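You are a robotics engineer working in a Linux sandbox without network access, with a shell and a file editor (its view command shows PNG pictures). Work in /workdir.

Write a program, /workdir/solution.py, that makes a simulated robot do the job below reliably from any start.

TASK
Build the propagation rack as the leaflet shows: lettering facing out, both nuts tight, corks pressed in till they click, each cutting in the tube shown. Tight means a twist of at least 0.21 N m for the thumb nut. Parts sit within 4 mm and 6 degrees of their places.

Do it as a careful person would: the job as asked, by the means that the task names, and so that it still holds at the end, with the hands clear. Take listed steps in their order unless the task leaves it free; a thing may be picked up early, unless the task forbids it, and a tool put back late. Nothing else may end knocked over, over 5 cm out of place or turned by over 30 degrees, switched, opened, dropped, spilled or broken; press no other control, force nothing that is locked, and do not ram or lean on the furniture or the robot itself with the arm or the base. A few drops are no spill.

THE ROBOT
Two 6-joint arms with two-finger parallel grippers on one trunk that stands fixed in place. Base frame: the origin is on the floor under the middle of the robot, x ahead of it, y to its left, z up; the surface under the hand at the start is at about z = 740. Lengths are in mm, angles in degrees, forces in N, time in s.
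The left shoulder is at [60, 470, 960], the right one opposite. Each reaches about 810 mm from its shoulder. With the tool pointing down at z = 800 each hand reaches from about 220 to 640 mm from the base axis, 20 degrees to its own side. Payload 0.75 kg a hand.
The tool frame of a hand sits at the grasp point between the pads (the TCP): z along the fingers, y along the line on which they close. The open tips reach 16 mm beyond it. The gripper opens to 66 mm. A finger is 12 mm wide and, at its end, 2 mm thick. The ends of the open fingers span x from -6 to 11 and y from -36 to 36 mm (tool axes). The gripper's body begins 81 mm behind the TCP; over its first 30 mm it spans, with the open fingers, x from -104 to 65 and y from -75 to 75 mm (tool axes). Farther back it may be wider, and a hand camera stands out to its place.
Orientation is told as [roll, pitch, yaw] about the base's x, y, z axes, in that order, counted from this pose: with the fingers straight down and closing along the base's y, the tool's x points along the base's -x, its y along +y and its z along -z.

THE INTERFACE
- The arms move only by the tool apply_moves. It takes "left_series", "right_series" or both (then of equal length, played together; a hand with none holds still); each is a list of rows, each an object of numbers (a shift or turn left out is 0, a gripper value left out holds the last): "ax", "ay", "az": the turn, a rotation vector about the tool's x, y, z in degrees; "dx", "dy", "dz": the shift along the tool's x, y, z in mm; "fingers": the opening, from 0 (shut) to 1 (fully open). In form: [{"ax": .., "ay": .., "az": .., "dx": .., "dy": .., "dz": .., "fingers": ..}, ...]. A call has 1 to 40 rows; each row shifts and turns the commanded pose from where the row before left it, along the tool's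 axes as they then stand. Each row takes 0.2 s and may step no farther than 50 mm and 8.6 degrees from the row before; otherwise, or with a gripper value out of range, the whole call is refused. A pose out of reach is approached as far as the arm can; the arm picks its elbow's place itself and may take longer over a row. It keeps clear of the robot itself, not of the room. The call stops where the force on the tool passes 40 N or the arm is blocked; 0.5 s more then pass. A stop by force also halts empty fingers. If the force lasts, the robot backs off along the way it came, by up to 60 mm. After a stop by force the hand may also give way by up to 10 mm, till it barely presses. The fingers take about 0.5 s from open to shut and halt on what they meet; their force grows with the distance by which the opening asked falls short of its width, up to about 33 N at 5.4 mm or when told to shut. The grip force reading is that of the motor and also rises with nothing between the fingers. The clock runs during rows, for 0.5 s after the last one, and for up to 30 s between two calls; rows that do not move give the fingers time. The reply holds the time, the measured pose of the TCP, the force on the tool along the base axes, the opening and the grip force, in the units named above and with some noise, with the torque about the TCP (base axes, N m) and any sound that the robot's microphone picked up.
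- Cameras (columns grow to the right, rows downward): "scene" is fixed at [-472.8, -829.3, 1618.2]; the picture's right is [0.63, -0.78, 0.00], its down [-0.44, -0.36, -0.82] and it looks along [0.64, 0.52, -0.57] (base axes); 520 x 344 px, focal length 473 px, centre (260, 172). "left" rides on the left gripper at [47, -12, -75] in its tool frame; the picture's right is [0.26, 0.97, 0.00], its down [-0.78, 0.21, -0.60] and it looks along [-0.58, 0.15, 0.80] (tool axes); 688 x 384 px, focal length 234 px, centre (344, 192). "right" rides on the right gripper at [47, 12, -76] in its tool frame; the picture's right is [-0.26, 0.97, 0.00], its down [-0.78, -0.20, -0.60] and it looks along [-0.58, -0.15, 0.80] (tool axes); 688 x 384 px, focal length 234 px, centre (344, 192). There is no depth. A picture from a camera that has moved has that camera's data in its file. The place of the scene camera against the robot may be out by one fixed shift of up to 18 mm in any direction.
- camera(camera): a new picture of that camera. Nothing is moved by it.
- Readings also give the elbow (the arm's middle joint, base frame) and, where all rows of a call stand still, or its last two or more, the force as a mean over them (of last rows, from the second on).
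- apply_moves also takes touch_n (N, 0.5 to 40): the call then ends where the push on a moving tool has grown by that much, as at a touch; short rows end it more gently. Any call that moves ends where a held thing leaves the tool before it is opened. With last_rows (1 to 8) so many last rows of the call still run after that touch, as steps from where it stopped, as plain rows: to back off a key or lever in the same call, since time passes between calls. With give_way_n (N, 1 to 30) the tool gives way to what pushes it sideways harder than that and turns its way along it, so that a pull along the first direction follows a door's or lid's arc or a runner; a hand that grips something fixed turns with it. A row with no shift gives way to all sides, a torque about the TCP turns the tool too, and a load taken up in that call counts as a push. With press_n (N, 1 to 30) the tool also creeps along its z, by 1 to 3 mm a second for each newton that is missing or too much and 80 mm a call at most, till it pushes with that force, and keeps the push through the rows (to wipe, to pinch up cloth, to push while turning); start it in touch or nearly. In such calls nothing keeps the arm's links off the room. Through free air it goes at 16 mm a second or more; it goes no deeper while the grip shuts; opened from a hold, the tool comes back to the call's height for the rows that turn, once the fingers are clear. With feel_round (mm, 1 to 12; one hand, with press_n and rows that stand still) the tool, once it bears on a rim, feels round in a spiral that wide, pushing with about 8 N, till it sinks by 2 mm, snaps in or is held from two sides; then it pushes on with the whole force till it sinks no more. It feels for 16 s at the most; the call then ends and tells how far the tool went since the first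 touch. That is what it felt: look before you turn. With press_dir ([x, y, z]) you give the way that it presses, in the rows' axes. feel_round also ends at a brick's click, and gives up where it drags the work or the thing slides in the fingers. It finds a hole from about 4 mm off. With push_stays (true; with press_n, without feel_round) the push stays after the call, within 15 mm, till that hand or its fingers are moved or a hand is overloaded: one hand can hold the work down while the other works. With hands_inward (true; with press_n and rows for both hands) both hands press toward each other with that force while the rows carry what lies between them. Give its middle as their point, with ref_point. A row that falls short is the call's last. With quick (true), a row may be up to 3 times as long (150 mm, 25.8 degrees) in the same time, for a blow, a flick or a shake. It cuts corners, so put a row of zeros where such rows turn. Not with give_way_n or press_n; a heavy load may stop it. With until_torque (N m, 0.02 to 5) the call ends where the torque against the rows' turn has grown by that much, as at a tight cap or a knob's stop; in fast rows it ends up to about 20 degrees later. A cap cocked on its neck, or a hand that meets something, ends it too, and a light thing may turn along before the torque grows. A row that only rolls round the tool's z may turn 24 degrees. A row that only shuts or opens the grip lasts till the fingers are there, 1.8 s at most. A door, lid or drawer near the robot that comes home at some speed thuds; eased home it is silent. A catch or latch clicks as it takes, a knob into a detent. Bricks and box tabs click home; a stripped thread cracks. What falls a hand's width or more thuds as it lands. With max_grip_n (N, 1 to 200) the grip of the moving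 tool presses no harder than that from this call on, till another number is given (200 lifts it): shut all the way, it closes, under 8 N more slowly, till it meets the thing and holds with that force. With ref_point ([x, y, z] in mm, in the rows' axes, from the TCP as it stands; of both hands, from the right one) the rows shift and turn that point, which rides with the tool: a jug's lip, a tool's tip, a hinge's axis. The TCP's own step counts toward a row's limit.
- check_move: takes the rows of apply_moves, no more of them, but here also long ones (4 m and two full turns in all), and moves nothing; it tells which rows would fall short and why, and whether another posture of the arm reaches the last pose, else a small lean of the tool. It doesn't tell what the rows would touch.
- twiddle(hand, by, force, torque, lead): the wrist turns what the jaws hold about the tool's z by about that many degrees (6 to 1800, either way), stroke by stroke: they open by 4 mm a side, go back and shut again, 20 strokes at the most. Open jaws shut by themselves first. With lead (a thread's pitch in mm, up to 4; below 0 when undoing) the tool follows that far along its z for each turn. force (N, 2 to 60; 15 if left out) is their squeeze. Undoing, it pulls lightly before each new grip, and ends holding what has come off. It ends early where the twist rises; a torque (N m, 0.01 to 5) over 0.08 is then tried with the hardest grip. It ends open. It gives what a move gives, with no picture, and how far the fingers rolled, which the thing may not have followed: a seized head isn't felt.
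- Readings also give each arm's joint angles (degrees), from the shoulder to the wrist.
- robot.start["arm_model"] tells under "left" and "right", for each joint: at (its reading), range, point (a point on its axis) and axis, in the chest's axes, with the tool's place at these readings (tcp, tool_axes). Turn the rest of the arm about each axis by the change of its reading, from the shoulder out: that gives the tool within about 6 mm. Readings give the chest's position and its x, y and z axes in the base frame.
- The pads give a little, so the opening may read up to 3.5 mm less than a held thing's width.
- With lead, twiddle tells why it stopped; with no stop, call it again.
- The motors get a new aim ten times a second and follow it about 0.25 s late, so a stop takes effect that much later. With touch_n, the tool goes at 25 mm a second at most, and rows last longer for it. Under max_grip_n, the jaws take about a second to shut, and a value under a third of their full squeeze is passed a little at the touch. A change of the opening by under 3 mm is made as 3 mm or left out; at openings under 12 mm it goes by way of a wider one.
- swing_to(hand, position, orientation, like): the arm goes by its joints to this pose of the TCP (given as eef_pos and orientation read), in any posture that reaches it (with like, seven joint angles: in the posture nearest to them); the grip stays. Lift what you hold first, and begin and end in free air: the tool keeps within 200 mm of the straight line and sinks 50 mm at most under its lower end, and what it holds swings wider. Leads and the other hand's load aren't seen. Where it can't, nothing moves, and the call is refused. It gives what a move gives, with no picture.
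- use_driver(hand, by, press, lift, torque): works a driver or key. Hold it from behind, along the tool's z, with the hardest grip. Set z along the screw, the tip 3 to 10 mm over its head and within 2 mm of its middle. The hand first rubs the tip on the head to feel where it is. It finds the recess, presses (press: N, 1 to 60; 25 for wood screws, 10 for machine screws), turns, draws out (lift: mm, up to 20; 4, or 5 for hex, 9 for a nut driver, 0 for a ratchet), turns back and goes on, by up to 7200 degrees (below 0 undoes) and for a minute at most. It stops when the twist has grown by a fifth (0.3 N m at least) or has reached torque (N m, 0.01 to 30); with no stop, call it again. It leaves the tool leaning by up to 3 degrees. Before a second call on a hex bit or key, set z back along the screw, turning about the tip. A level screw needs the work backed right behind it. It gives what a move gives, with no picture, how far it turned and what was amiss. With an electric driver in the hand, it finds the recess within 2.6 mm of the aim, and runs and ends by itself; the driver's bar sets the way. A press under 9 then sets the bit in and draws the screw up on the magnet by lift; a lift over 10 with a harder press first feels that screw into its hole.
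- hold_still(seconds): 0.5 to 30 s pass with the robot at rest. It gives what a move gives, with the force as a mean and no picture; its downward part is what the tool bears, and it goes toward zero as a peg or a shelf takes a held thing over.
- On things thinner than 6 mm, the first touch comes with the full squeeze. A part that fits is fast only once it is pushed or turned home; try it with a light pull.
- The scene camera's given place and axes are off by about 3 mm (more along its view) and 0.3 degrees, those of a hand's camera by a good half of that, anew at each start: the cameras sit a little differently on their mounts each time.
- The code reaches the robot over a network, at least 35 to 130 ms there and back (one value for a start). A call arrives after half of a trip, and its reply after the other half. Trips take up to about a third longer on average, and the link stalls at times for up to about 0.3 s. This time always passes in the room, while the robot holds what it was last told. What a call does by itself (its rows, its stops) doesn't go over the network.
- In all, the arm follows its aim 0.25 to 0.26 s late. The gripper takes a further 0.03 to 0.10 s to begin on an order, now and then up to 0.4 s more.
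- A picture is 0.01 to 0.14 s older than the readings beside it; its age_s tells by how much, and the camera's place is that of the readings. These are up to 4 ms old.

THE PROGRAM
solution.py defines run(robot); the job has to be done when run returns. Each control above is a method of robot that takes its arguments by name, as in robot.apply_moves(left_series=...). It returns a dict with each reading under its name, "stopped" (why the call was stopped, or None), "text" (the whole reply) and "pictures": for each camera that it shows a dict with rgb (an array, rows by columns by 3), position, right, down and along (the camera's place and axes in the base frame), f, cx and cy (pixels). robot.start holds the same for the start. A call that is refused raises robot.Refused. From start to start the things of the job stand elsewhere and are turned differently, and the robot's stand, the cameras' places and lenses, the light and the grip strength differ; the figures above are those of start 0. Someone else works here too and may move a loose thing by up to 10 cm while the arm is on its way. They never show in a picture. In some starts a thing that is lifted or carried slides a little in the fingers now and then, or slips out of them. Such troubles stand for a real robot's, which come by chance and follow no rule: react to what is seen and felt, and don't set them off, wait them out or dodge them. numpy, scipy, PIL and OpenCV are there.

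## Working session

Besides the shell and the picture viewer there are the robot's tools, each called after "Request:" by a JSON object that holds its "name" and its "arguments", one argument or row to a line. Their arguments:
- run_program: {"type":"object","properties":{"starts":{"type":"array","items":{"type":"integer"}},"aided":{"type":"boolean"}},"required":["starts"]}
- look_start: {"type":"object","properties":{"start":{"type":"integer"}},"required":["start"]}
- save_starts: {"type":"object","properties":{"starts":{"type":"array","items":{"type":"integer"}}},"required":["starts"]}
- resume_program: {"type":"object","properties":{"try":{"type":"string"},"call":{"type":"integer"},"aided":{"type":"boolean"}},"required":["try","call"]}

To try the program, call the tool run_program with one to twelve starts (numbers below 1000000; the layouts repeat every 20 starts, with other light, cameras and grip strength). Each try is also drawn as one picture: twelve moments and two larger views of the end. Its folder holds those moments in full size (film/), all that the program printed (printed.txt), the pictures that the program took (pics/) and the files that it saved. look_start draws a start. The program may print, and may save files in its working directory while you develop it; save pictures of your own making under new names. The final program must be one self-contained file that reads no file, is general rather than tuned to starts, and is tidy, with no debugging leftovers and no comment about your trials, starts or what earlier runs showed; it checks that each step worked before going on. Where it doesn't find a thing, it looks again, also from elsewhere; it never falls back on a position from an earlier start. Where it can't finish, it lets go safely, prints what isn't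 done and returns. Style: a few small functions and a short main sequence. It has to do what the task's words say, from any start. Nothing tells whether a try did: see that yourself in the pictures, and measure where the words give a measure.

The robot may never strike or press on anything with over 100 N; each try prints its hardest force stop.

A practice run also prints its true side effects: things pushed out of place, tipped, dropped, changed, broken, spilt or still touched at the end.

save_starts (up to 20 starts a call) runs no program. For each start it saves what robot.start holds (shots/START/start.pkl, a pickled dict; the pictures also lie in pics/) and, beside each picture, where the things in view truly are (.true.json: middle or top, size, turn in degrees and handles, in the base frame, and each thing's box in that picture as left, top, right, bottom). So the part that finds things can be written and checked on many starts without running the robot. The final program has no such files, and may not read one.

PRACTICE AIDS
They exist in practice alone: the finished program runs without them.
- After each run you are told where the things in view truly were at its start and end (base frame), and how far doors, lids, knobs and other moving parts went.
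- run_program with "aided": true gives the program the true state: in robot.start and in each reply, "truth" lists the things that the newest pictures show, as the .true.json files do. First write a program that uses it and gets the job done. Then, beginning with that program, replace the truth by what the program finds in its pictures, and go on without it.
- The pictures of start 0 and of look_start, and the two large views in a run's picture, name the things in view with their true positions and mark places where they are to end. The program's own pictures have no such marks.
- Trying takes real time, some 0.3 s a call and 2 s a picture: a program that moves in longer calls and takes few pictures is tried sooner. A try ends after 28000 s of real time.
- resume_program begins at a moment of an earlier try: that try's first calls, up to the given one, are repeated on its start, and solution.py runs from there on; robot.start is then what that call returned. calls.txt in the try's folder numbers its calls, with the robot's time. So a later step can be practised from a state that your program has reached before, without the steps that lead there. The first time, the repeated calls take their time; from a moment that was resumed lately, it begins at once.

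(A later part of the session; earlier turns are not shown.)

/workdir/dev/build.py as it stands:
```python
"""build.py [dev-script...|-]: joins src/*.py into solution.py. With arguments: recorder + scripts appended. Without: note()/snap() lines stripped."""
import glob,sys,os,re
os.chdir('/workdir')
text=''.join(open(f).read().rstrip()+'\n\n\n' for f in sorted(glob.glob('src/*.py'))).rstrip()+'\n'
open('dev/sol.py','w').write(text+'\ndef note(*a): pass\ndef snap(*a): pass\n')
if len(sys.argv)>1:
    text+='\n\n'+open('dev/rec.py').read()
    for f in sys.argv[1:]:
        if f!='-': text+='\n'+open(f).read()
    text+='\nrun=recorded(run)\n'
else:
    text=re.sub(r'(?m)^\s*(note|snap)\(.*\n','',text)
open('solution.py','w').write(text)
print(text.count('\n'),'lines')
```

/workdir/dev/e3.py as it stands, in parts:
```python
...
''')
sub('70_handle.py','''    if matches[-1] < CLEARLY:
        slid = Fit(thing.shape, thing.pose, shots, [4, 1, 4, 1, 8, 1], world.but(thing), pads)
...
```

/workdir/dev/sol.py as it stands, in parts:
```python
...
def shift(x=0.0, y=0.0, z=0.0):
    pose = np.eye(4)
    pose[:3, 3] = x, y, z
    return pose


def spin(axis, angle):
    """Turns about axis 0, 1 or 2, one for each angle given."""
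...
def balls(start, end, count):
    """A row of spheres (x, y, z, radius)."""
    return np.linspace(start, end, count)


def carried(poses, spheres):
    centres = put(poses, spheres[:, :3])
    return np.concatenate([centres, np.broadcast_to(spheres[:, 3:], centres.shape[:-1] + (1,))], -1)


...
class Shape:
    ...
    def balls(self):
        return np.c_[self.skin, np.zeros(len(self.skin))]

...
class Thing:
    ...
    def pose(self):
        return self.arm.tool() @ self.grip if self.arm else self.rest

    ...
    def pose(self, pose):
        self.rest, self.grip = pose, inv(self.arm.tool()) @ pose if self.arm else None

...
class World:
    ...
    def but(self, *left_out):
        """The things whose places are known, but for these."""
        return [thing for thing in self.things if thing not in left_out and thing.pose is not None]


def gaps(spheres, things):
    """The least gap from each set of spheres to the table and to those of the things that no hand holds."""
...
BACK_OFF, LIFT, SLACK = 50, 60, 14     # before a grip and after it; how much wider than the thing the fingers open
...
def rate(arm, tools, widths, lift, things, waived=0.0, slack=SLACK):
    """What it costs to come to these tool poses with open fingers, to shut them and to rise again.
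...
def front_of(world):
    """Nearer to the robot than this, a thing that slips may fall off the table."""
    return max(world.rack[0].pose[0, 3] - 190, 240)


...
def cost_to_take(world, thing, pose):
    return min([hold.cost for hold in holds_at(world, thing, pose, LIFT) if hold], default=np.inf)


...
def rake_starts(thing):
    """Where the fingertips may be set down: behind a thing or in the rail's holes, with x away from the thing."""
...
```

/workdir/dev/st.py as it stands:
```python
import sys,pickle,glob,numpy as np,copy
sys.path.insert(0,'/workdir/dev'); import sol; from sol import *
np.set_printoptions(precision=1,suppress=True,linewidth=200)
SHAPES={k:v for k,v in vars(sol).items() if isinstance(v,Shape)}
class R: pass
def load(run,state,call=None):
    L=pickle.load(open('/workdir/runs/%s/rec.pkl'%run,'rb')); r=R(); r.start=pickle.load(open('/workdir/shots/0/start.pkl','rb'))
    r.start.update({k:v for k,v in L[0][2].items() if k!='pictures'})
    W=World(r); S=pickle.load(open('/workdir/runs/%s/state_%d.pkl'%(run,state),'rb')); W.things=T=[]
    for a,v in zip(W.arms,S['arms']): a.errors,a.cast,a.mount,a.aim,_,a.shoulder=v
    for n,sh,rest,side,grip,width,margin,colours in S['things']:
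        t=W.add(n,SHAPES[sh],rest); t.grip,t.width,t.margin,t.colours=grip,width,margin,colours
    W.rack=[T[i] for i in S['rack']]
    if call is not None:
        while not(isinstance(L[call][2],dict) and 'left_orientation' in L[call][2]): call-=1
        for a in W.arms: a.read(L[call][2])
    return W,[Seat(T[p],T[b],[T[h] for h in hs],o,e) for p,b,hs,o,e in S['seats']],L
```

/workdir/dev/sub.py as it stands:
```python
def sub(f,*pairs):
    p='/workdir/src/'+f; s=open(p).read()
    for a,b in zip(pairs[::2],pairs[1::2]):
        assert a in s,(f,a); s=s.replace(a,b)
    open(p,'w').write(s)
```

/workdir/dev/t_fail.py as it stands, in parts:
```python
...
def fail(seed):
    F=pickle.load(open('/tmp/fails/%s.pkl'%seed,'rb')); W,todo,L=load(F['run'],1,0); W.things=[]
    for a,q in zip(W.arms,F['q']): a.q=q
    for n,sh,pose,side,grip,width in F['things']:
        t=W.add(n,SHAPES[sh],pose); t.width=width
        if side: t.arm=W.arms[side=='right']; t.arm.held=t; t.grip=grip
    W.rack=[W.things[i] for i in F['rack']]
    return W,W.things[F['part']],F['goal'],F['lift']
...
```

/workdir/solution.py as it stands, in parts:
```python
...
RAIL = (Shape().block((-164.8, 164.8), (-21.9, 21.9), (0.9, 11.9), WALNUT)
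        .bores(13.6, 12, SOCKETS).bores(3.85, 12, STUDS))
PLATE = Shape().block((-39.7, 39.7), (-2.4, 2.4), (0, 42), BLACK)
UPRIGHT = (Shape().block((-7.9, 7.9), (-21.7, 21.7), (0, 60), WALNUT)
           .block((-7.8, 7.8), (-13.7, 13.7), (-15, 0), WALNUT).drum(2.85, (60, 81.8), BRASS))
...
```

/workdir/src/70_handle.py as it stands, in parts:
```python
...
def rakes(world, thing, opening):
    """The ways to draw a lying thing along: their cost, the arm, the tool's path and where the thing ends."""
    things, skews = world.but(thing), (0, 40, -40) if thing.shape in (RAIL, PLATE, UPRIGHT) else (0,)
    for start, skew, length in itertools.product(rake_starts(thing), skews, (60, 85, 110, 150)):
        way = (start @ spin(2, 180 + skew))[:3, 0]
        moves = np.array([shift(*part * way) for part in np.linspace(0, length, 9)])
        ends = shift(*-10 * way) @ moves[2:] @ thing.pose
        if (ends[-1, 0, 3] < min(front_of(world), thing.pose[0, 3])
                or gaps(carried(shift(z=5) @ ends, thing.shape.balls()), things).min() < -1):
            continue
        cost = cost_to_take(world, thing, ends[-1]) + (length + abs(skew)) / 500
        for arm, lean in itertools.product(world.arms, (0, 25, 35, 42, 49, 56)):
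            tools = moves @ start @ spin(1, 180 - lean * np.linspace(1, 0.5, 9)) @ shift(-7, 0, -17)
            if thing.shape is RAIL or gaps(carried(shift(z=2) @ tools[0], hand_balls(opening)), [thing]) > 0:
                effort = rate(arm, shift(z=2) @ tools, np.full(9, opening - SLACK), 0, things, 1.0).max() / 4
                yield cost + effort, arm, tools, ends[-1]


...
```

```bash
cd /workdir/dev; export OMP_NUM_THREADS=1 OPENBLAS_NUM_THREADS=1; (python3 dry.py 2117 2118 0.15 0.06 > /tmp/d1.txt 2>&1 &  python3 dry.py 2113 2114 0.15 0.06 > /tmp/d2.txt 2>&1; wait); cut -c1-900 /tmp/d1.txt /tmp/d2.txt; history | tail -3; ls /tmp/*.txt | head -30
```

```text
2117 036_start217 43s ok | (slid name plate); (moved upright); (slid upright); hand-platform -3@rake<fetch<work_through; hand-upright -8@glide<rake<fetch<work_through; (slip upright [ 519. -184.  771.]); (slid rail); !rail: the rail sits askew in the fingers [install<build<work_through] ; (slip rail [302. 105. 746.]); (moved thumb nut); (slid thumb nut); (slid cork); (slip cork [419. 119. 759.]); (moved green cutting); (slid green cutting); (moved pink cutting); (upside down); !white cutting: the white cutting is upside down [install<build<work_through] ; !purple cutting: the purple cutting sits askew in the fingers [install<build<work_through] ; (upside down); !purple cutting: the purple cutting is upside down [install<build<work_through] ; (slid purple cutting); (slid pink cutting)
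2113 041_start413 22s FAIL no grip brings the rail to its place (rail) | (moved upright); (slid upright) x2; (moved rail); !rail: no grip brings the rail to its place [fetch<install<build<work_through]  x18
/tmp/a.txt
/tmp/b.txt
/tmp/c.txt
/tmp/d1.txt
/tmp/d2.txt
/tmp/f1.txt
/tmp/f2.txt
/tmp/h.txt
/tmp/mon.txt
/tmp/p1.txt
/tmp/p2.txt
/tmp/r1.txt
/tmp/r2.txt
/tmp/rp416.txt
/tmp/rp808.txt
/tmp/rp811.txt
```

```bash
cd /workdir/dev; export OMP_NUM_THREADS=1 OPENBLAS_NUM_THREADS=1; cat > /tmp/t1.py <<'E'
from t_fail import *
W,t,goal,lift=fail(2113)
print(t.pose.round(2), front_of(W))
things=W.but(t)
for start in rake_starts(t):
  for skew in (0,20,-20,40,-40,60,-60,80,-80):
    for length in (30,45,60,85,110,150):
        way=(start@spin(2,180+skew))[:3,0]
        moves=np.array([shift(*part*way) for part in np.linspace(0,length,9)])
        ends=shift(*-10*way)@moves[2:]@t.pose
        if ends[-1,0,3]<t.pose[0,3]: continue
        g=gaps(carried(shift(z=5)@ends,t.shape.balls()),things).min()
        c=cost_to_take(W,t,ends[-1]) if g>-1 else np.inf
        eff=np.inf
        if np.isfinite(c):
          for arm,lean in itertools.product(W.arms,(0,25,35,42,49,56)):
            tools=moves@start@spin(1,180-lean*np.linspace(1,.5,9))@shift(-7,0,-17)
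            eff=min(eff,rate(arm,shift(z=2)@tools,np.full(9,56-SLACK),0,things,1.0).max()/4)
        print(skew,length,ends[-1,:2,3].round(),round(g,1),round(c,1),round(eff,1))
E
PYTHONPATH=. python3 /tmp/t1.py
```

```text
Traceback (most recent call last):
  File "/tmp/t1.py", line 1, in <module>
    from t_fail import *
  File "/workdir/dev/t_fail.py", line 2, in <module>
    from st import *
  File "/workdir/dev/st.py", line 2, in <module>
    sys.path.insert(0,'/workdir/dev'); import sol; from sol import *
                                       ^^^^^^^^^^
  File "/workdir/dev/sol.py", line 10, in <module>
    import cv2
ModuleNotFoundError: No module named 'cv2'
```

```bash
cd /workdir/dev; export OMP_NUM_THREADS=1 OPENBLAS_NUM_THREADS=1; PYTHONPATH=.:$PYTHONPATH python3 /tmp/t1.py
```

```text
[[   0.     1.     0.   214.4]
 [  -1.     0.    -0.  -173.9]
 [  -0.    -0.     1.   739.5]
 [   0.     0.     0.     1. ]] 240
0 30 [ 234. -173.] 5.3 inf inf
0 45 [ 249. -173.] -2.7 inf inf
0 60 [ 264. -172.] -3.5 inf inf
0 85 [ 289. -172.] -7.6 inf inf
0 110 [ 314. -171.] -7.7 inf inf
0 150 [ 354. -170.] -10.1 inf inf
20 30 [ 233. -167.] 5.3 inf inf
20 45 [ 247. -161.] -0.0 2.1 0.7
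20 60 [ 261. -155.] -3.5 inf inf
20 85 [ 284. -146.] -7.6 inf inf
20 110 [ 307. -137.] -7.7 inf inf
20 150 [ 344. -122.] -7.7 inf inf
-20 30 [ 233. -180.] 5.3 inf inf
-20 45 [ 248. -185.] -1.2 inf inf
-20 60 [ 262. -190.] -3.6 inf inf
-20 85 [ 286. -198.] -7.6 inf inf
-20 110 [ 309. -205.] -7.7 inf inf
-20 150 [ 347. -218.] -7.8 inf inf
40 30 [ 229. -161.] 5.3 inf inf
40 45 [ 241. -151.] 5.3 inf inf
40 60 [ 252. -141.] -3.6 inf inf
40 85 [ 270. -124.] -3.5 inf inf
40 110 [ 289. -107.] -3.5 inf inf
40 150 [319. -81.] -3.5 inf inf
-40 30 [ 230. -186.] 5.3 inf inf
-40 45 [ 242. -196.] 4.4 inf inf
-40 60 [ 254. -205.] -3.6 inf inf
-40 85 [ 273. -220.] -7.4 inf inf
-40 110 [ 293. -236.] -7.7 inf inf
-40 150 [ 324. -261.] -7.8 inf inf
60 30 [ 224. -156.] 5.3 inf inf
60 45 [ 231. -143.] 5.3 inf inf
60 60 [ 238. -130.] 5.3 inf inf
60 85 [ 250. -108.] 5.3 1.7 0.7
60 110 [262. -86.] 5.3 1.3 0.7
60 150 [281. -51.] 5.3 1.1 0.7
-60 30 [ 225. -191.] 5.3 inf inf
-60 45 [ 233. -204.] 5.3 inf inf
-60 60 [ 241. -216.] 5.2 inf inf
-60 85 [ 254. -238.] -3.6 inf inf
-60 110 [ 267. -259.] -3.6 inf inf
-60 150 [ 288. -293.] -7.7 inf inf
80 30 [ 217. -154.] 5.3 inf inf
80 45 [ 219. -139.] 5.3 inf inf
80 60 [ 222. -124.] 5.3 inf inf
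80 85 [ 225. -100.] 5.3 inf inf
80 110 [229. -75.] 5.3 inf inf
80 150 [235. -35.] 5.3 inf inf
-80 30 [ 218. -194.] 5.3 inf inf
-80 45 [ 221. -208.] 5.3 inf inf
-80 60 [ 225. -223.] 5.3 inf inf
-80 85 [ 230. -247.] 5.3 inf inf
-80 110 [ 235. -272.] 5.3 inf inf
-80 150 [ 243. -311.] 1.3 inf inf
```

```bash
cd /workdir/dev; export OMP_NUM_THREADS=1 OPENBLAS_NUM_THREADS=1; PYTHONPATH=.:$PYTHONPATH python3 - <<'E'
from sub import sub
sub('70_handle.py', """    things, skews = world.but(thing), (0, 40, -40) if thing.shape in (RAIL, PLATE, UPRIGHT) else (0,)
    for start, skew, length in itertools.product(rake_starts(thing), skews, (60, 85, 110, 150)):""",
"""    things, skews = world.but(thing), {RAIL: range(-60, 61, 20), PLATE: (0, 40, -40), UPRIGHT: (0, 40, -40)}
    for start, skew, length in itertools.product(rake_starts(thing), skews.get(thing.shape, [0]), (60, 85, 110, 150)):""")
E
cd /workdir; python3 dev/build.py; awk 'length>120' solution.py; python3 dev/t_unused.py; python3 dev/build.py -; cd dev; (python3 dry.py 2200 2206 0.15 0.06 > /tmp/d1.txt 2>&1 &  python3 dry.py 2113 2114 0.15 0.06 > /tmp/d2.txt 2>&1; python3 dry.py 2206 2211 0.15 0.06 >> /tmp/d2.txt 2>&1; wait); cut -c1-100 /tmp/d1.txt /tmp/d2.txt; grep -o '![^;]*' /tmp/d1.txt /tmp/d2.txt | cut -d: -f3- | sed 's/the [a-z ]* \(sits\|is\)/X \1/' | sort | uniq -c
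```

```text
2223 lines
unused run
long edge_clues 40
long route 35
long guess 35
long search 37
['snap", "click"))', 'keep = meet & (abs(misses(values))', 'keep], rays[keep]', 'keep this much farther from each o']
2329 lines
2200 040_start300 38s ok | (slid upright); (slip upright [ 313. -196.  748.]); (slid rail); (moved t
2201 041_start401 30s ok | (moved name plate); (moved upright); (slid rail); (moved thumb nut); (rol
2202 041_start402 36s ok | (slid rail); (moved thumb nut); (slip thumb nut [395. -86. 748.]); edge -
2203 040_start303 39s ok | (slid upright); (slid thumb nut); (moved cork); (slid green cutting); !gr
2204 041_start404 27s ok | (moved upright); (slid upright); (moved rail); (slid thumb nut); (slid tu
2205 044_start505 41s ok | (moved upright); (moved rail); hand-rail -7@rake<fetch<work_through; hand
2113 041_start413 35s ok | (moved upright); (slid upright) x2; (moved rail); hand-rail -7@rake<fetch
2206 040_start306 17s FAIL no grip brings the upright to its place (upright) | (slip upright [ 510. 
2207 040_start307 50s ok | (moved upright); (slip upright [316.  25. 748.]); (slid upright); (slip t
2208 036_start208 55s ok | (moved upright); (slip upright [ 308. -237.  762.]); (slid upright); !upr
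2209 044_start509 44s ok | (moved name plate); (slip upright [ 388. -203.  762.]); (slid upright); (
2210 040_start310 56s ok | (moved upright); (slip upright [ 327. -197.  762.]); (slid upright); (mov
      3  X is upside down [install<build<work_through] 
      8  X sits askew in the fingers [install<build<work_through] 
      1  no grip brings the upright to its place [fetch<install<build<work_through]  x18
      1  no grip brings the white cutting to its place [install<build<work_through] 
      1  this grip does not bring the purple cutting to its place [install<build<work_through] 
      1  this grip does not bring the white cutting to its place [install<build<work_through] 
```

```bash
cd /workdir/dev; export OMP_NUM_THREADS=1 OPENBLAS_NUM_THREADS=1; grep '^2206' /tmp/d2.txt | cut -c1-500; python3 t_fail.py 2206; cp -r ../src ../keep/src_052
```

```text
2206 040_start306 17s FAIL no grip brings the upright to its place (upright) | (slip upright [ 510. -254.  771.]); !upright: no grip brings the upright to its place [fetch<install<build<work_through]  x18
2206 upright [ 509.6 -253.6  771. ] 90.0 None take 0 goal 18
```

View /workdir/v/a.png

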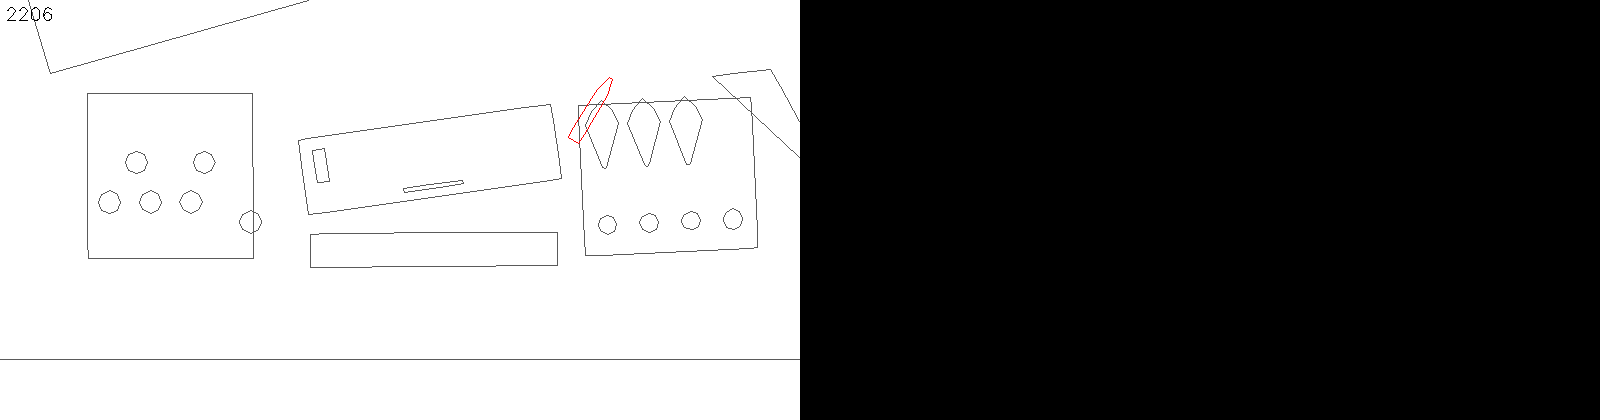

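```bash
cd /workdir; python3 dev/build.py -
```

```text
2329 lines
```

Request:
{"name": "run_program", "arguments": {
  "starts": [812,813,814,815,816,817,818,819,901,908,910,911]
}}

```text
start 812: the program ran to its end; ended at 3026 s after 1594 calls; force stops 0; side effects: none; picture: runs/052_start812/film.png
truly, at the start (base frame, mm): rack base middle [465.0, -15.0, 753.0], turned -82.0 degrees; rack rail middle [301.0, -13.0, 746.0], turned -88.0 degrees; name plate middle [335.0, 305.0, 770.0], turned -90.0 degrees; rack upright middle [495.0, 355.0, 798.0], turned -90.0 degrees; rack upright middle [495.0, 255.0, 798.0], turned -90.0 degrees; rooting tube middle [370.0, -266.0, 804.0], turned -90.0 degrees; green cutting middle [490.0, -378.0, 845.0], turned -90.0 degrees; rooting tube middle [370.0, -322.0, 804.0], turned -90.0 degrees; pink cutting middle [490.0, -266.0, 845.0], turned -90.0 degrees; rooting tube middle [370.0, -378.0, 804.0], turned -90.0 degrees; white cutting middle [479.0, -493.0, 759.0], turned 75.0 degrees; rooting tube middle [370.0, -434.0, 804.0], turned -90.0 degrees; purple cutting middle [490.0, -322.0, 845.0], turned -90.0 degrees; thumb nut middle [440.0, 313.0, 757.0], turned -24.0 degrees; thumb nut middle [438.0, 260.0, 757.0], turned -90.0 degrees; bored cork middle [385.0, 386.0, 760.0], turned -90.0 degrees
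truly, at the end (base frame, mm): rack base middle [466.0, -15.0, 753.0], turned -82.0 degrees; rack rail middle [478.0, -14.0, 833.0], turned -81.0 degrees; name plate middle [430.0, -20.0, 772.0], turned -82.0 degrees; rack upright middle [456.0, 130.0, 800.0], turned -83.0 degrees; rack upright middle [499.0, -157.0, 800.0], turned -83.0 degrees; rooting tube middle [465.0, 75.0, 806.0], turned 41.0 degrees; green cutting middle [501.0, 82.0, 851.0], turned -79.0 degrees; rooting tube middle [474.0, 16.0, 806.0], turned 21.0 degrees; pink cutting middle [512.0, 19.0, 853.0], turned -85.0 degrees; rooting tube middle [483.0, -43.0, 806.0], turned 22.0 degrees; white cutting middle [520.0, -38.0, 851.0], turned -82.0 degrees; rooting tube middle [492.0, -103.0, 806.0], turned -142.0 degrees; purple cutting middle [529.0, -97.0, 851.0], turned -81.0 degrees; thumb nut middle [456.0, 130.0, 847.0], turned 163.0 degrees; thumb nut middle [499.0, -157.0, 847.0], turned -67.0 degrees; bored cork middle [465.0, 75.0, 862.0], turned 10.0 degrees

start 813: the program ran to its end; ended at 3063 s after 1610 calls; force stops 0; side effects: none; picture: runs/052_start813/film.png
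truly, at the start (base frame, mm): rack base middle [417.0, -83.0, 753.0], turned -86.0 degrees; rack rail middle [256.0, -103.0, 746.0], turned -90.0 degrees; name plate middle [279.0, 262.0, 770.0], turned -93.0 degrees; rack upright middle [530.0, 276.0, 748.0], turned -14.0 degrees; rack upright middle [437.0, 204.0, 798.0], turned -93.0 degrees; rooting tube middle [320.0, -316.0, 804.0], turned -90.0 degrees; green cutting middle [440.0, -428.0, 845.0], turned -90.0 degrees; rooting tube middle [320.0, -372.0, 804.0], turned -90.0 degrees; pink cutting middle [440.0, -316.0, 845.0], turned -90.0 degrees; rooting tube middle [320.0, -428.0, 804.0], turned -90.0 degrees; white cutting middle [434.0, -545.0, 759.0], turned 120.0 degrees; rooting tube middle [320.0, -484.0, 804.0], turned -90.0 degrees; purple cutting middle [440.0, -372.0, 845.0], turned -90.0 degrees; thumb nut middle [384.0, 302.0, 757.0], turned -93.0 degrees; thumb nut middle [393.0, 352.0, 757.0], turned -96.0 degrees; bored cork middle [333.0, 341.0, 760.0], turned -93.0 degrees
truly, at the end (base frame, mm): rack base middle [417.0, -83.0, 753.0], turned -86.0 degrees; rack rail middle [430.0, -83.0, 833.0], turned -86.0 degrees; name plate middle [382.0, -86.0, 772.0], turned -86.0 degrees; rack upright middle [420.0, 62.0, 800.0], turned 92.0 degrees; rack upright middle [440.0, -227.0, 800.0], turned 92.0 degrees; rooting tube middle [425.0, 7.0, 806.0], turned 34.0 degrees; green cutting middle [462.0, 9.0, 851.0], turned -88.0 degrees; rooting tube middle [429.0, -52.0, 806.0], turned 34.0 degrees; pink cutting middle [465.0, -49.0, 851.0], turned -85.0 degrees; rooting tube middle [433.0, -112.0, 806.0], turned 139.0 degrees; white cutting middle [469.0, -112.0, 851.0], turned -89.0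 degrees; rooting tube middle [437.0, -173.0, 806.0], turned 19.0 degrees; purple cutting middle [474.0, -171.0, 851.0], turned -88.0 degrees; thumb nut middle [440.0, -227.0, 847.0], turned -1.0 degrees; thumb nut middle [420.0, 62.0, 847.0], turned -33.0 degrees; bored cork middle [426.0, 7.0, 862.0], turned 19.0 degrees

start 814: the program ran to its end; ended at 3244 s after 1730 calls; force stops 0; side effects: none; picture: runs/052_start814/film.png
truly, at the start (base frame, mm): rack base middle [502.0, 33.0, 753.0], turned -86.0 degrees; rack rail middle [353.0, 22.0, 746.0], turned -101.0 degrees; name plate middle [385.0, 355.0, 770.0], turned -90.0 degrees; rack upright middle [545.0, 405.0, 798.0], turned -90.0 degrees; rack upright middle [545.0, 305.0, 798.0], turned -90.0 degrees; rooting tube middle [411.0, -231.0, 804.0], turned -89.0 degrees; green cutting middle [704.0, -386.0, 759.0], turned -171.0 degrees; rooting tube middle [413.0, -287.0, 804.0], turned -89.0 degrees; pink cutting middle [531.0, -228.0, 845.0], turned -89.0 degrees; rooting tube middle [414.0, -343.0, 804.0], turned -89.0 degrees; white cutting middle [535.0, -396.0, 845.0], turned -89.0 degrees; rooting tube middle [416.0, -399.0, 804.0], turned -89.0 degrees; purple cutting middle [532.0, -284.0, 845.0], turned -89.0 degrees; thumb nut middle [488.0, 400.0, 757.0], turned -90.0 degrees; thumb nut middle [488.0, 310.0, 757.0], turned -90.0 degrees; bored cork middle [435.0, 436.0, 760.0], turned -90.0 degrees
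truly, at the end (base frame, mm): rack base middle [502.0, 33.0, 753.0], turned -86.0 degrees; rack rail middle [515.0, 33.0, 833.0], turned -85.0 degrees; name plate middle [466.0, 30.0, 772.0], turned -86.0 degrees; rack upright middle [503.0, 178.0, 800.0], turned -87.0 degrees; rack upright middle [525.0, -111.0, 800.0], turned 94.0 degrees; rooting tube middle [509.0, 123.0, 806.0], turned -10.0 degrees; green cutting middle [547.0, 127.0, 853.0], turned -84.0 degrees; rooting tube middle [514.0, 63.0, 806.0], turned 15.0 degrees; pink cutting middle [552.0, 65.0, 853.0], turned -88.0 degrees; rooting tube middle [519.0, 4.0, 806.0], turned 20.0 degrees; white cutting middle [556.0, 6.0, 851.0], turned -87.0 degrees; rooting tube middle [523.0, -56.0, 806.0], turned 48.0 degrees; purple cutting middle [561.0, -54.0, 853.0], turned -87.0 degrees; thumb nut middle [503.0, 178.0, 847.0], turned 153.0 degrees; thumb nut middle [525.0, -111.0, 847.0], turned -71.0 degrees; bored cork middle [510.0, 123.0, 862.0], turned 5.0 degrees

start 815: the program ran to its end; ended at 3280 s after 1766 calls; force stops 0; side effects: none; picture: runs/052_start815/film.png
truly, at the start (base frame, mm): rack base middle [506.0, -34.0, 753.0], turned -93.0 degrees; rack rail middle [382.0, -49.0, 746.0], turned -83.0 degrees; name plate middle [385.0, 305.0, 770.0], turned -90.0 degrees; rack upright middle [653.0, 379.0, 765.0], turned -93.0 degrees; rack upright middle [545.0, 255.0, 798.0], turned -90.0 degrees; rooting tube middle [417.0, -276.0, 804.0], turned -91.0 degrees; green cutting middle [535.0, -389.0, 845.0], turned -91.0 degrees; rooting tube middle [416.0, -332.0, 804.0], turned -91.0 degrees; pink cutting middle [536.0, -277.0, 845.0], turned -91.0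 degrees; rooting tube middle [416.0, -388.0, 804.0], turned -91.0 degrees; white cutting middle [534.0, -445.0, 845.0], turned -91.0 degrees; rooting tube middle [415.0, -444.0, 804.0], turned -91.0 degrees; purple cutting middle [536.0, -333.0, 845.0], turned -91.0 degrees; thumb nut middle [488.0, 318.0, 757.0], turned -33.0 degrees; thumb nut middle [485.0, 406.0, 757.0], turned 97.0 degrees; bored cork middle [435.0, 386.0, 760.0], turned -90.0 degrees
truly, at the end (base frame, mm): rack base middle [506.0, -34.0, 753.0], turned -93.0 degrees; rack rail middle [519.0, -35.0, 833.0], turned 88.0 degrees; name plate middle [470.0, -33.0, 772.0], turned -93.0 degrees; rack upright middle [526.0, 110.0, 800.0], turned 87.0 degrees; rack upright middle [512.0, -179.0, 800.0], turned -93.0 degrees; rooting tube middle [524.0, 55.0, 806.0], turned 16.0 degrees; green cutting middle [561.0, 54.0, 851.0], turned -91.0 degrees; rooting tube middle [521.0, -5.0, 806.0], turned 11.0 degrees; pink cutting middle [558.0, -6.0, 851.0], turned -93.0 degrees; rooting tube middle [518.0, -64.0, 806.0], turned 25.0 degrees; white cutting middle [555.0, -69.0, 851.0], turned -98.0 degrees; rooting tube middle [515.0, -124.0, 806.0], turned -122.0 degrees; purple cutting middle [552.0, -127.0, 853.0], turned -95.0 degrees; thumb nut middle [512.0, -179.0, 847.0], turned 130.0 degrees; thumb nut middle [526.0, 110.0, 847.0], turned -173.0 degrees; bored cork middle [525.0, 55.0, 862.0], turned -7.0 degrees

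start 816: the program ran to its end; ended at 3133 s after 1749 calls; force stops 0; side effects: none; picture: runs/052_start816/film.png
truly, at the start (base frame, mm): rack base middle [466.0, -122.0, 753.0], turned -107.0 degrees; rack rail middle [309.0, -129.0, 746.0], turned -91.0 degrees; name plate middle [335.0, 205.0, 770.0], turned -90.0 degrees; rack upright middle [495.0, 255.0, 798.0], turned -90.0 degrees; rack upright middle [495.0, 155.0, 798.0], turned -90.0 degrees; rooting tube middle [351.0, -370.0, 804.0], turned -92.0 degrees; green cutting middle [466.0, -487.0, 845.0], turned -92.0 degrees; rooting tube middle [349.0, -426.0, 804.0], turned -92.0 degrees; pink cutting middle [471.0, -375.0, 845.0], turned -92.0 degrees; rooting tube middle [346.0, -482.0, 804.0], turned -92.0 degrees; white cutting middle [463.0, -543.0, 845.0], turned -92.0 degrees; rooting tube middle [344.0, -538.0, 804.0], turned -92.0 degrees; purple cutting middle [468.0, -431.0, 845.0], turned -92.0 degrees; thumb nut middle [431.0, 224.0, 757.0], turned -87.0 degrees; thumb nut middle [438.0, 160.0, 757.0], turned -90.0 degrees; bored cork middle [385.0, 286.0, 760.0], turned -90.0 degrees
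truly, at the end (base frame, mm): rack base middle [466.0, -122.0, 753.0], turned -107.0 degrees; rack rail middle [477.0, -126.0, 833.0], turned -107.0 degrees; name plate middle [432.0, -111.0, 772.0], turned -107.0 degrees; rack upright middle [520.0, 12.0, 800.0], turned -106.0 degrees; rack upright middle [436.0, -264.0, 800.0], turned 72.0 degrees; rooting tube middle [504.0, -40.0, 806.0], turned 28.0 degrees; green cutting middle [539.0, -51.0, 851.0], turned -107.0 degrees; rooting tube middle [487.0, -97.0, 806.0], turned 43.0 degrees; pink cutting middle [521.0, -111.0, 851.0], turned -110.0 degrees; rooting tube middle [470.0, -154.0, 806.0], turned 133.0 degrees; white cutting middle [503.0, -169.0, 851.0], turned -113.0 degrees; rooting tube middle [452.0, -212.0, 806.0], turned -17.0 degrees; purple cutting middle [488.0, -224.0, 853.0], turned -109.0 degrees; thumb nut middle [520.0, 12.0, 847.0], turned 6.0 degrees; thumb nut middle [436.0, -264.0, 847.0], turned 163.0 degrees; bored cork middle [505.0, -40.0, 862.0], turned 148.0 degrees

start 817: the program ran to its end; ended at 3284 s after 1822 calls; force stops 0; side effects: none; picture: runs/052_start817/film.png
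truly, at the start (base frame, mm): rack base middle [511.0, 36.0, 753.0], turned -93.0 degrees; rack rail middle [401.0, 49.0, 746.0], turned -95.0 degrees; name plate middle [385.0, 355.0, 770.0], turned -90.0 degrees; rack upright middle [630.0, 467.0, 748.0], turned -146.0 degrees; rack upright middle [545.0, 305.0, 798.0], turned -90.0 degrees; rooting tube middle [400.0, -221.0, 804.0], turned -95.0 degrees; green cutting middle [378.0, -240.0, 742.0], turned 161.0 degrees; rooting tube middle [395.0, -277.0, 804.0], turned -95.0 degrees; pink cutting middle [519.0, -232.0, 845.0], turned -95.0 degrees; rooting tube middle [390.0, -333.0, 804.0], turned -95.0 degrees; white cutting middle [504.0, -399.0, 845.0], turned -95.0 degrees; rooting tube middle [385.0, -389.0, 804.0], turned -95.0 degrees; purple cutting middle [514.0, -287.0, 845.0], turned -95.0 degrees; thumb nut middle [487.0, 350.0, 757.0], turned 14.0 degrees; thumb nut middle [488.0, 284.0, 757.0], turned -21.0 degrees; bored cork middle [435.0, 436.0, 760.0], turned -90.0 degrees
truly, at the end (base frame, mm): rack base middle [511.0, 36.0, 753.0], turned -93.0 degrees; rack rail middle [523.0, 34.0, 833.0], turned -93.0 degrees; name plate middle [475.0, 38.0, 772.0], turned -93.0 degrees; rack upright middle [530.0, 180.0, 800.0], turned -94.0 degrees; rack upright middle [517.0, -110.0, 800.0], turned -94.0 degrees; rooting tube middle [528.0, 124.0, 806.0], turned -1.0 degrees; green cutting middle [564.0, 120.0, 851.0], turned -97.0 degrees; rooting tube middle [525.0, 64.0, 806.0], turned 13.0 degrees; pink cutting middle [562.0, 69.0, 851.0], turned -83.0 degrees; rooting tube middle [522.0, 4.0, 806.0], turned 10.0 degrees; white cutting middle [560.0, 2.0, 853.0], turned -94.0 degrees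; rooting tube middle [520.0, -55.0, 806.0], turned 25.0 degrees; purple cutting middle [557.0, -58.0, 853.0], turned -94.0 degrees; thumb nut middle [530.0, 180.0, 847.0], turned -49.0 degrees; thumb nut middle [517.0, -110.0, 847.0], turned 117.0 degrees; bored cork middle [528.0, 124.0, 862.0], turned -33.0 degrees

start 818: the program ran to its end; ended at 2983 s after 1616 calls; force stops 0; side effects: none; picture: runs/052_start818/film.png
truly, at the start (base frame, mm): rack base middle [450.0, -29.0, 753.0], turned -83.0 degrees; rack rail middle [319.0, -29.0, 746.0], turned -92.0 degrees; name plate middle [335.0, 305.0, 770.0], turned -90.0 degrees; rack upright middle [576.0, 345.0, 766.0], turned -154.0 degrees; rack upright middle [495.0, 255.0, 798.0], turned -90.0 degrees; rooting tube middle [363.0, -269.0, 804.0], turned -96.0 degrees; green cutting middle [471.0, -392.0, 845.0], turned -96.0 degrees; rooting tube middle [358.0, -325.0, 804.0], turned -96.0 degrees; pink cutting middle [482.0, -281.0, 845.0], turned -96.0 degrees; rooting tube middle [352.0, -381.0, 804.0], turned -96.0 degrees; white cutting middle [466.0, -448.0, 845.0], turned -96.0 degrees; rooting tube middle [347.0, -436.0, 804.0], turned -96.0 degrees; purple cutting middle [477.0, -337.0, 845.0], turned -96.0 degrees; thumb nut middle [438.0, 350.0, 757.0], turned -90.0 degrees; thumb nut middle [443.0, 240.0, 757.0], turned -97.0 degrees; bored cork middle [385.0, 386.0, 760.0], turned -90.0 degrees
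truly, at the end (base frame, mm): rack base middle [451.0, -29.0, 753.0], turned -83.0 degrees; rack rail middle [462.0, -28.0, 833.0], turned -83.0 degrees; name plate middle [415.0, -33.0, 772.0], turned -83.0 degrees; rack upright middle [446.0, 117.0, 800.0], turned 96.0 degrees; rack upright middle [479.0, -171.0, 800.0], turned -85.0 degrees; rooting tube middle [453.0, 61.0, 806.0], turned 20.0 degrees; green cutting middle [491.0, 65.0, 854.0], turned -85.0 degrees; rooting tube middle [460.0, 2.0, 806.0], turned 13.0 degrees; pink cutting middle [495.0, 10.0, 851.0], turned -78.0 degrees; rooting tube middle [467.0, -58.0, 806.0], turned 21.0 degrees; white cutting middle [504.0, -55.0, 851.0], turned -85.0 degrees; rooting tube middle [474.0, -117.0, 806.0], turned 68.0 degrees; purple cutting middle [511.0, -114.0, 853.0], turned -85.0 degrees; thumb nut middle [446.0, 117.0, 847.0], turned -168.0 degrees; thumb nut middle [479.0, -171.0, 847.0], turned -166.0 degrees; bored cork middle [454.0, 61.0, 862.0], turned 7.0 degrees

start 819: the program ran to its end; ended at 2997 s after 1659 calls; force stops 0; side effects: none; picture: runs/052_start819/film.png
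truly, at the start (base frame, mm): rack base middle [451.0, -181.0, 753.0], turned -80.0 degrees; rack rail middle [304.0, -193.0, 746.0], turned -91.0 degrees; name plate middle [335.0, 155.0, 770.0], turned -90.0 degrees; rack upright middle [597.0, 191.0, 748.0], turned -147.0 degrees; rack upright middle [495.0, 105.0, 798.0], turned -90.0 degrees; rooting tube middle [370.0, -416.0, 804.0], turned -90.0 degrees; green cutting middle [490.0, -528.0, 845.0], turned -90.0 degrees; rooting tube middle [370.0, -472.0, 804.0], turned -90.0 degrees; pink cutting middle [490.0, -416.0, 845.0], turned -90.0 degrees; rooting tube middle [370.0, -528.0, 804.0], turned -90.0 degrees; white cutting middle [490.0, -584.0, 845.0], turned -90.0 degrees; rooting tube middle [370.0, -584.0, 804.0], turned -90.0 degrees; purple cutting middle [490.0, -472.0, 845.0], turned -90.0 degrees; thumb nut middle [437.0, 164.0, 757.0], turned -73.0 degrees; thumb nut middle [439.0, 234.0, 757.0], turned 99.0 degrees; bored cork middle [385.0, 236.0, 760.0], turned -90.0 degrees
truly, at the end (base frame, mm): rack base middle [451.0, -181.0, 753.0], turned -80.0 degrees; rack rail middle [464.0, -179.0, 833.0], turned -80.0 degrees; name plate middle [416.0, -186.0, 772.0], turned -80.0 degrees; rack upright middle [439.0, -36.0, 800.0], turned 98.0 degrees; rack upright middle [488.0, -322.0, 800.0], turned 98.0 degrees; rooting tube middle [449.0, -89.0, 806.0], turned 40.0 degrees; green cutting middle [485.0, -83.0, 851.0], turned -80.0 degrees; rooting tube middle [459.0, -149.0, 806.0], turned 114.0 degrees; pink cutting middle [496.0, -143.0, 851.0], turned -82.0 degrees; rooting tube middle [470.0, -208.0, 806.0], turned 88.0 degrees; white cutting middle [507.0, -203.0, 852.0],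 turned -82.0 degrees; rooting tube middle [480.0, -267.0, 806.0], turned 11.0 degrees; purple cutting middle [517.0, -264.0, 851.0], turned -85.0 degrees; thumb nut middle [488.0, -322.0, 847.0], turned -156.0 degrees; thumb nut middle [439.0, -36.0, 847.0], turned -12.0 degrees; bored cork middle [450.0, -89.0, 862.0], turned -7.0 degrees

start 901: the program ran to its end; ended at 3064 s after 1666 calls; force stops 0; side effects: none; picture: runs/052_start901/film.png
truly, at the start (base frame, mm): rack base middle [444.0, -90.0, 753.0], turned -90.0 degrees; rack rail middle [320.0, -103.0, 746.0], turned -91.0 degrees; name plate middle [335.0, 255.0, 770.0], turned -90.0 degrees; rack upright middle [495.0, 305.0, 798.0], turned -90.0 degrees; rack upright middle [495.0, 205.0, 798.0], turned -90.0 degrees; rooting tube middle [370.0, -316.0, 804.0], turned -90.0 degrees; green cutting middle [351.0, -282.0, 786.0], turned 156.0 degrees; rooting tube middle [370.0, -372.0, 804.0], turned -90.0 degrees; pink cutting middle [490.0, -316.0, 845.0], turned -90.0 degrees; rooting tube middle [370.0, -428.0, 804.0], turned -90.0 degrees; white cutting middle [490.0, -484.0, 845.0], turned -90.0 degrees; rooting tube middle [370.0, -484.0, 804.0], turned -90.0 degrees; purple cutting middle [490.0, -372.0, 845.0], turned -90.0 degrees; thumb nut middle [438.0, 300.0, 757.0], turned -90.0 degrees; thumb nut middle [438.0, 210.0, 757.0], turned -90.0 degrees; bored cork middle [385.0, 336.0, 760.0], turned -90.0 degrees
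truly, at the end (base frame, mm): rack base middle [444.0, -90.0, 753.0], turned -90.0 degrees; rack rail middle [456.0, -90.0, 833.0], turned -89.0 degrees; name plate middle [409.0, -90.0, 772.0], turned -90.0 degrees; rack upright middle [456.0, 55.0, 800.0], turned -89.0 degrees; rack upright middle [458.0, -234.0, 800.0], turned -90.0 degrees; rooting tube middle [456.0, 1.0, 806.0], turned 28.0 degrees; green cutting middle [493.0, 1.0, 851.0], turned -90.0 degrees; rooting tube middle [457.0, -60.0, 806.0], turned 14.0 degrees; pink cutting middle [494.0, -59.0, 851.0], turned -88.0 degrees; rooting tube middle [458.0, -120.0, 806.0], turned 46.0 degrees; white cutting middle [495.0, -119.0, 853.0], turned -89.0 degrees; rooting tube middle [459.0, -180.0, 806.0], turned -15.0 degrees; purple cutting middle [496.0, -180.0, 853.0], turned -91.0 degrees; thumb nut middle [456.0, 55.0, 847.0], turned -1.0 degrees; thumb nut middle [458.0, -234.0, 847.0], turned 77.0 degrees; bored cork middle [457.0, 1.0, 862.0], turned -12.0 degrees

start 908: the program ran to its end; ended at 3177 s after 1604 calls; force stops 0; side effects: none; picture: runs/052_start908/film.png
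truly, at the start (base frame, mm): rack base middle [401.0, -56.0, 753.0], turned -93.0 degrees; rack rail middle [260.0, -56.0, 746.0], turned -87.0 degrees; name plate middle [285.0, 255.0, 770.0], turned -90.0 degrees; rack upright middle [445.0, 305.0, 798.0], turned -90.0 degrees; rack upright middle [445.0, 205.0, 798.0], turned -90.0 degrees; rooting tube middle [280.0, -332.0, 804.0], turned -81.0 degrees; green cutting middle [415.0, -424.0, 845.0], turned -81.0 degrees; rooting tube middle [288.0, -387.0, 804.0], turned -81.0 degrees; pink cutting middle [425.0, -269.0, 742.0], turned 100.0 degrees; rooting tube middle [297.0, -443.0, 804.0], turned -81.0 degrees; white cutting middle [463.0, -540.0, 759.0], turned 156.0 degrees; rooting tube middle [305.0, -498.0, 804.0], turned -81.0 degrees; purple cutting middle [490.0, -403.0, 763.0], turned -73.0 degrees; thumb nut middle [388.0, 300.0, 757.0], turned -90.0 degrees; thumb nut middle [388.0, 210.0, 757.0], turned -90.0 degrees; bored cork middle [335.0, 336.0, 760.0], turned -90.0 degrees
truly, at the end (base frame, mm): rack base middle [401.0, -56.0, 753.0], turned -93.0 degrees; rack rail middle [413.0, -57.0, 833.0], turned -93.0 degrees; name plate middle [366.0, -55.0, 772.0], turned -93.0 degrees; rack upright middle [422.0, 88.0, 800.0], turned -95.0 degrees; rack upright middle [405.0, -201.0, 800.0], turned -94.0 degrees; rooting tube middle [419.0, 32.0, 806.0], turned 112.0 degrees; green cutting middle [456.0, 30.0, 851.0], turned -93.0 degrees; rooting tube middle [416.0, -27.0, 806.0], turned 58.0 degrees; pink cutting middle [452.0, -29.0, 851.0], turned -94.0 degrees; rooting tube middle [413.0, -87.0, 806.0], turned -50.0 degrees; white cutting middle [450.0, -90.0, 854.0], turned -95.0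 degrees; rooting tube middle [409.0, -146.0, 806.0], turned 28.0 degrees; purple cutting middle [445.0, -146.0, 851.0], turned -91.0 degrees; thumb nut middle [422.0, 88.0, 847.0], turned 116.0 degrees; thumb nut middle [405.0, -201.0, 847.0], turned 68.0 degrees; bored cork middle [420.0, 32.0, 862.0], turned 9.0 degrees

start 910: the program ran to its end; ended at 2931 s after 1551 calls; force stops 0; side effects: none; picture: runs/052_start910/film.png
truly, at the start (base frame, mm): rack base middle [420.0, -40.0, 753.0], turned 92.0 degrees; rack rail middle [289.0, -75.0, 746.0], turned 78.0 degrees; name plate middle [285.0, 255.0, 770.0], turned -90.0 degrees; rack upright middle [445.0, 305.0, 798.0], turned -90.0 degrees; rack upright middle [445.0, 205.0, 798.0], turned -90.0 degrees; rooting tube middle [292.0, -327.0, 804.0], turned -87.0 degrees; green cutting middle [417.0, -433.0, 845.0], turned -87.0 degrees; rooting tube middle [295.0, -383.0, 804.0], turned -87.0 degrees; pink cutting middle [412.0, -321.0, 845.0], turned -87.0 degrees; rooting tube middle [298.0, -439.0, 804.0], turned -87.0 degrees; white cutting middle [420.0, -489.0, 845.0], turned -87.0 degrees; rooting tube middle [300.0, -495.0, 804.0], turned -87.0 degrees; purple cutting middle [414.0, -377.0, 845.0], turned -87.0 degrees; thumb nut middle [384.0, 320.0, 757.0], turned -4.0 degrees; thumb nut middle [388.0, 210.0, 757.0], turned -90.0 degrees; bored cork middle [335.0, 336.0, 760.0], turned -90.0 degrees
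truly, at the end (base frame, mm): rack base middle [420.0, -40.0, 753.0], turned 92.0 degrees; rack rail middle [408.0, -41.0, 833.0], turned 92.0 degrees; rack upright middle [404.0, 105.0, 800.0], turned -89.0 degrees; rack upright middle [413.0, -185.0, 800.0], turned -90.0 degrees; rooting tube middle [405.0, 49.0, 806.0], turned 47.0 degrees; green cutting middle [373.0, -131.0, 851.0], turned 90.0 degrees; rooting tube middle [406.0, -10.0, 806.0], turned 47.0 degrees; pink cutting middle [372.0, -70.0, 851.0], turned 90.0 degrees; rooting tube middle [408.0, -70.0, 806.0], turned 63.0 degrees; white cutting middle [369.0, -9.0, 851.0], turned 88.0 degrees; rooting tube middle [410.0, -130.0, 806.0], turned 31.0 degrees; purple cutting middle [368.0, 51.0, 851.0], turned 88.0 degrees; thumb nut middle [413.0, -185.0, 847.0], turned 62.0 degrees; bored cork middle [404.0, 49.0, 862.0], turned -13.0 degrees; bored cork middle [406.0, -10.0, 862.0], turned 32.0 degrees; bored cork middle [408.0, -71.0, 862.0], turned 166.0 degrees

start 911: the program ran to its end; ended at 4054 s after 2133 calls; force stops 0; side effects: none; picture: runs/052_start911/film.png
truly, at the start (base frame, mm): rack base middle [521.0, -65.0, 753.0], turned 92.0 degrees; rack rail middle [369.0, -79.0, 746.0], turned -94.0 degrees; name plate middle [385.0, 255.0, 770.0], turned -90.0 degrees; rack upright middle [545.0, 305.0, 798.0], turned -90.0 degrees; rack upright middle [545.0, 205.0, 798.0], turned -90.0 degrees; rooting tube middle [411.0, -329.0, 804.0], turned -91.0 degrees; green cutting middle [357.0, -367.0, 765.0], turned -35.0 degrees; rooting tube middle [410.0, -385.0, 804.0], turned -91.0 degrees; pink cutting middle [530.0, -330.0, 845.0], turned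 -91.0 degrees; rooting tube middle [409.0, -441.0, 804.0], turned -91.0 degrees; white cutting middle [528.0, -498.0, 845.0], turned -91.0 degrees; rooting tube middle [408.0, -497.0, 804.0], turned -91.0 degrees; purple cutting middle [529.0, -386.0, 845.0], turned -91.0 degrees; thumb nut middle [482.0, 267.0, 757.0], turned 91.0 degrees; thumb nut middle [488.0, 210.0, 757.0], turned -90.0 degrees; bored cork middle [435.0, 336.0, 760.0], turned -90.0 degrees
truly, at the end (base frame, mm): rack base middle [521.0, -65.0, 753.0], turned 92.0 degrees; rack rail middle [510.0, -66.0, 833.0], turned -88.0 degrees; name plate middle [557.0, -64.0, 772.0], turned 91.0 degrees; rack upright middle [506.0, 79.0, 800.0], turned -90.0 degrees; rack upright middle [514.0, -210.0, 800.0], turned -89.0 degrees; rooting tube middle [507.0, 25.0, 806.0], turned 43.0 degrees; green cutting middle [475.0, -154.0, 851.0], turned 88.0 degrees; rooting tube middle [508.0, -35.0, 806.0], turned 15.0 degrees; pink cutting middle [474.0, -86.0, 851.0], turned 76.0 degrees; rooting tube middle [510.0, -95.0, 806.0], turned -133.0 degrees; white cutting middle [471.0, -34.0, 851.0], turned 89.0 degrees; rooting tube middle [512.0, -156.0, 806.0], turned -133.0 degrees; purple cutting middle [470.0, 26.0, 851.0], turned 88.0 degrees; thumb nut middle [506.0, 79.0, 847.0], turned 49.0 degrees; thumb nut middle [514.0, -210.0, 847.0], turned -88.0 degrees; bored cork middle [506.0, 25.0, 862.0], turned 150.0 degrees
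```

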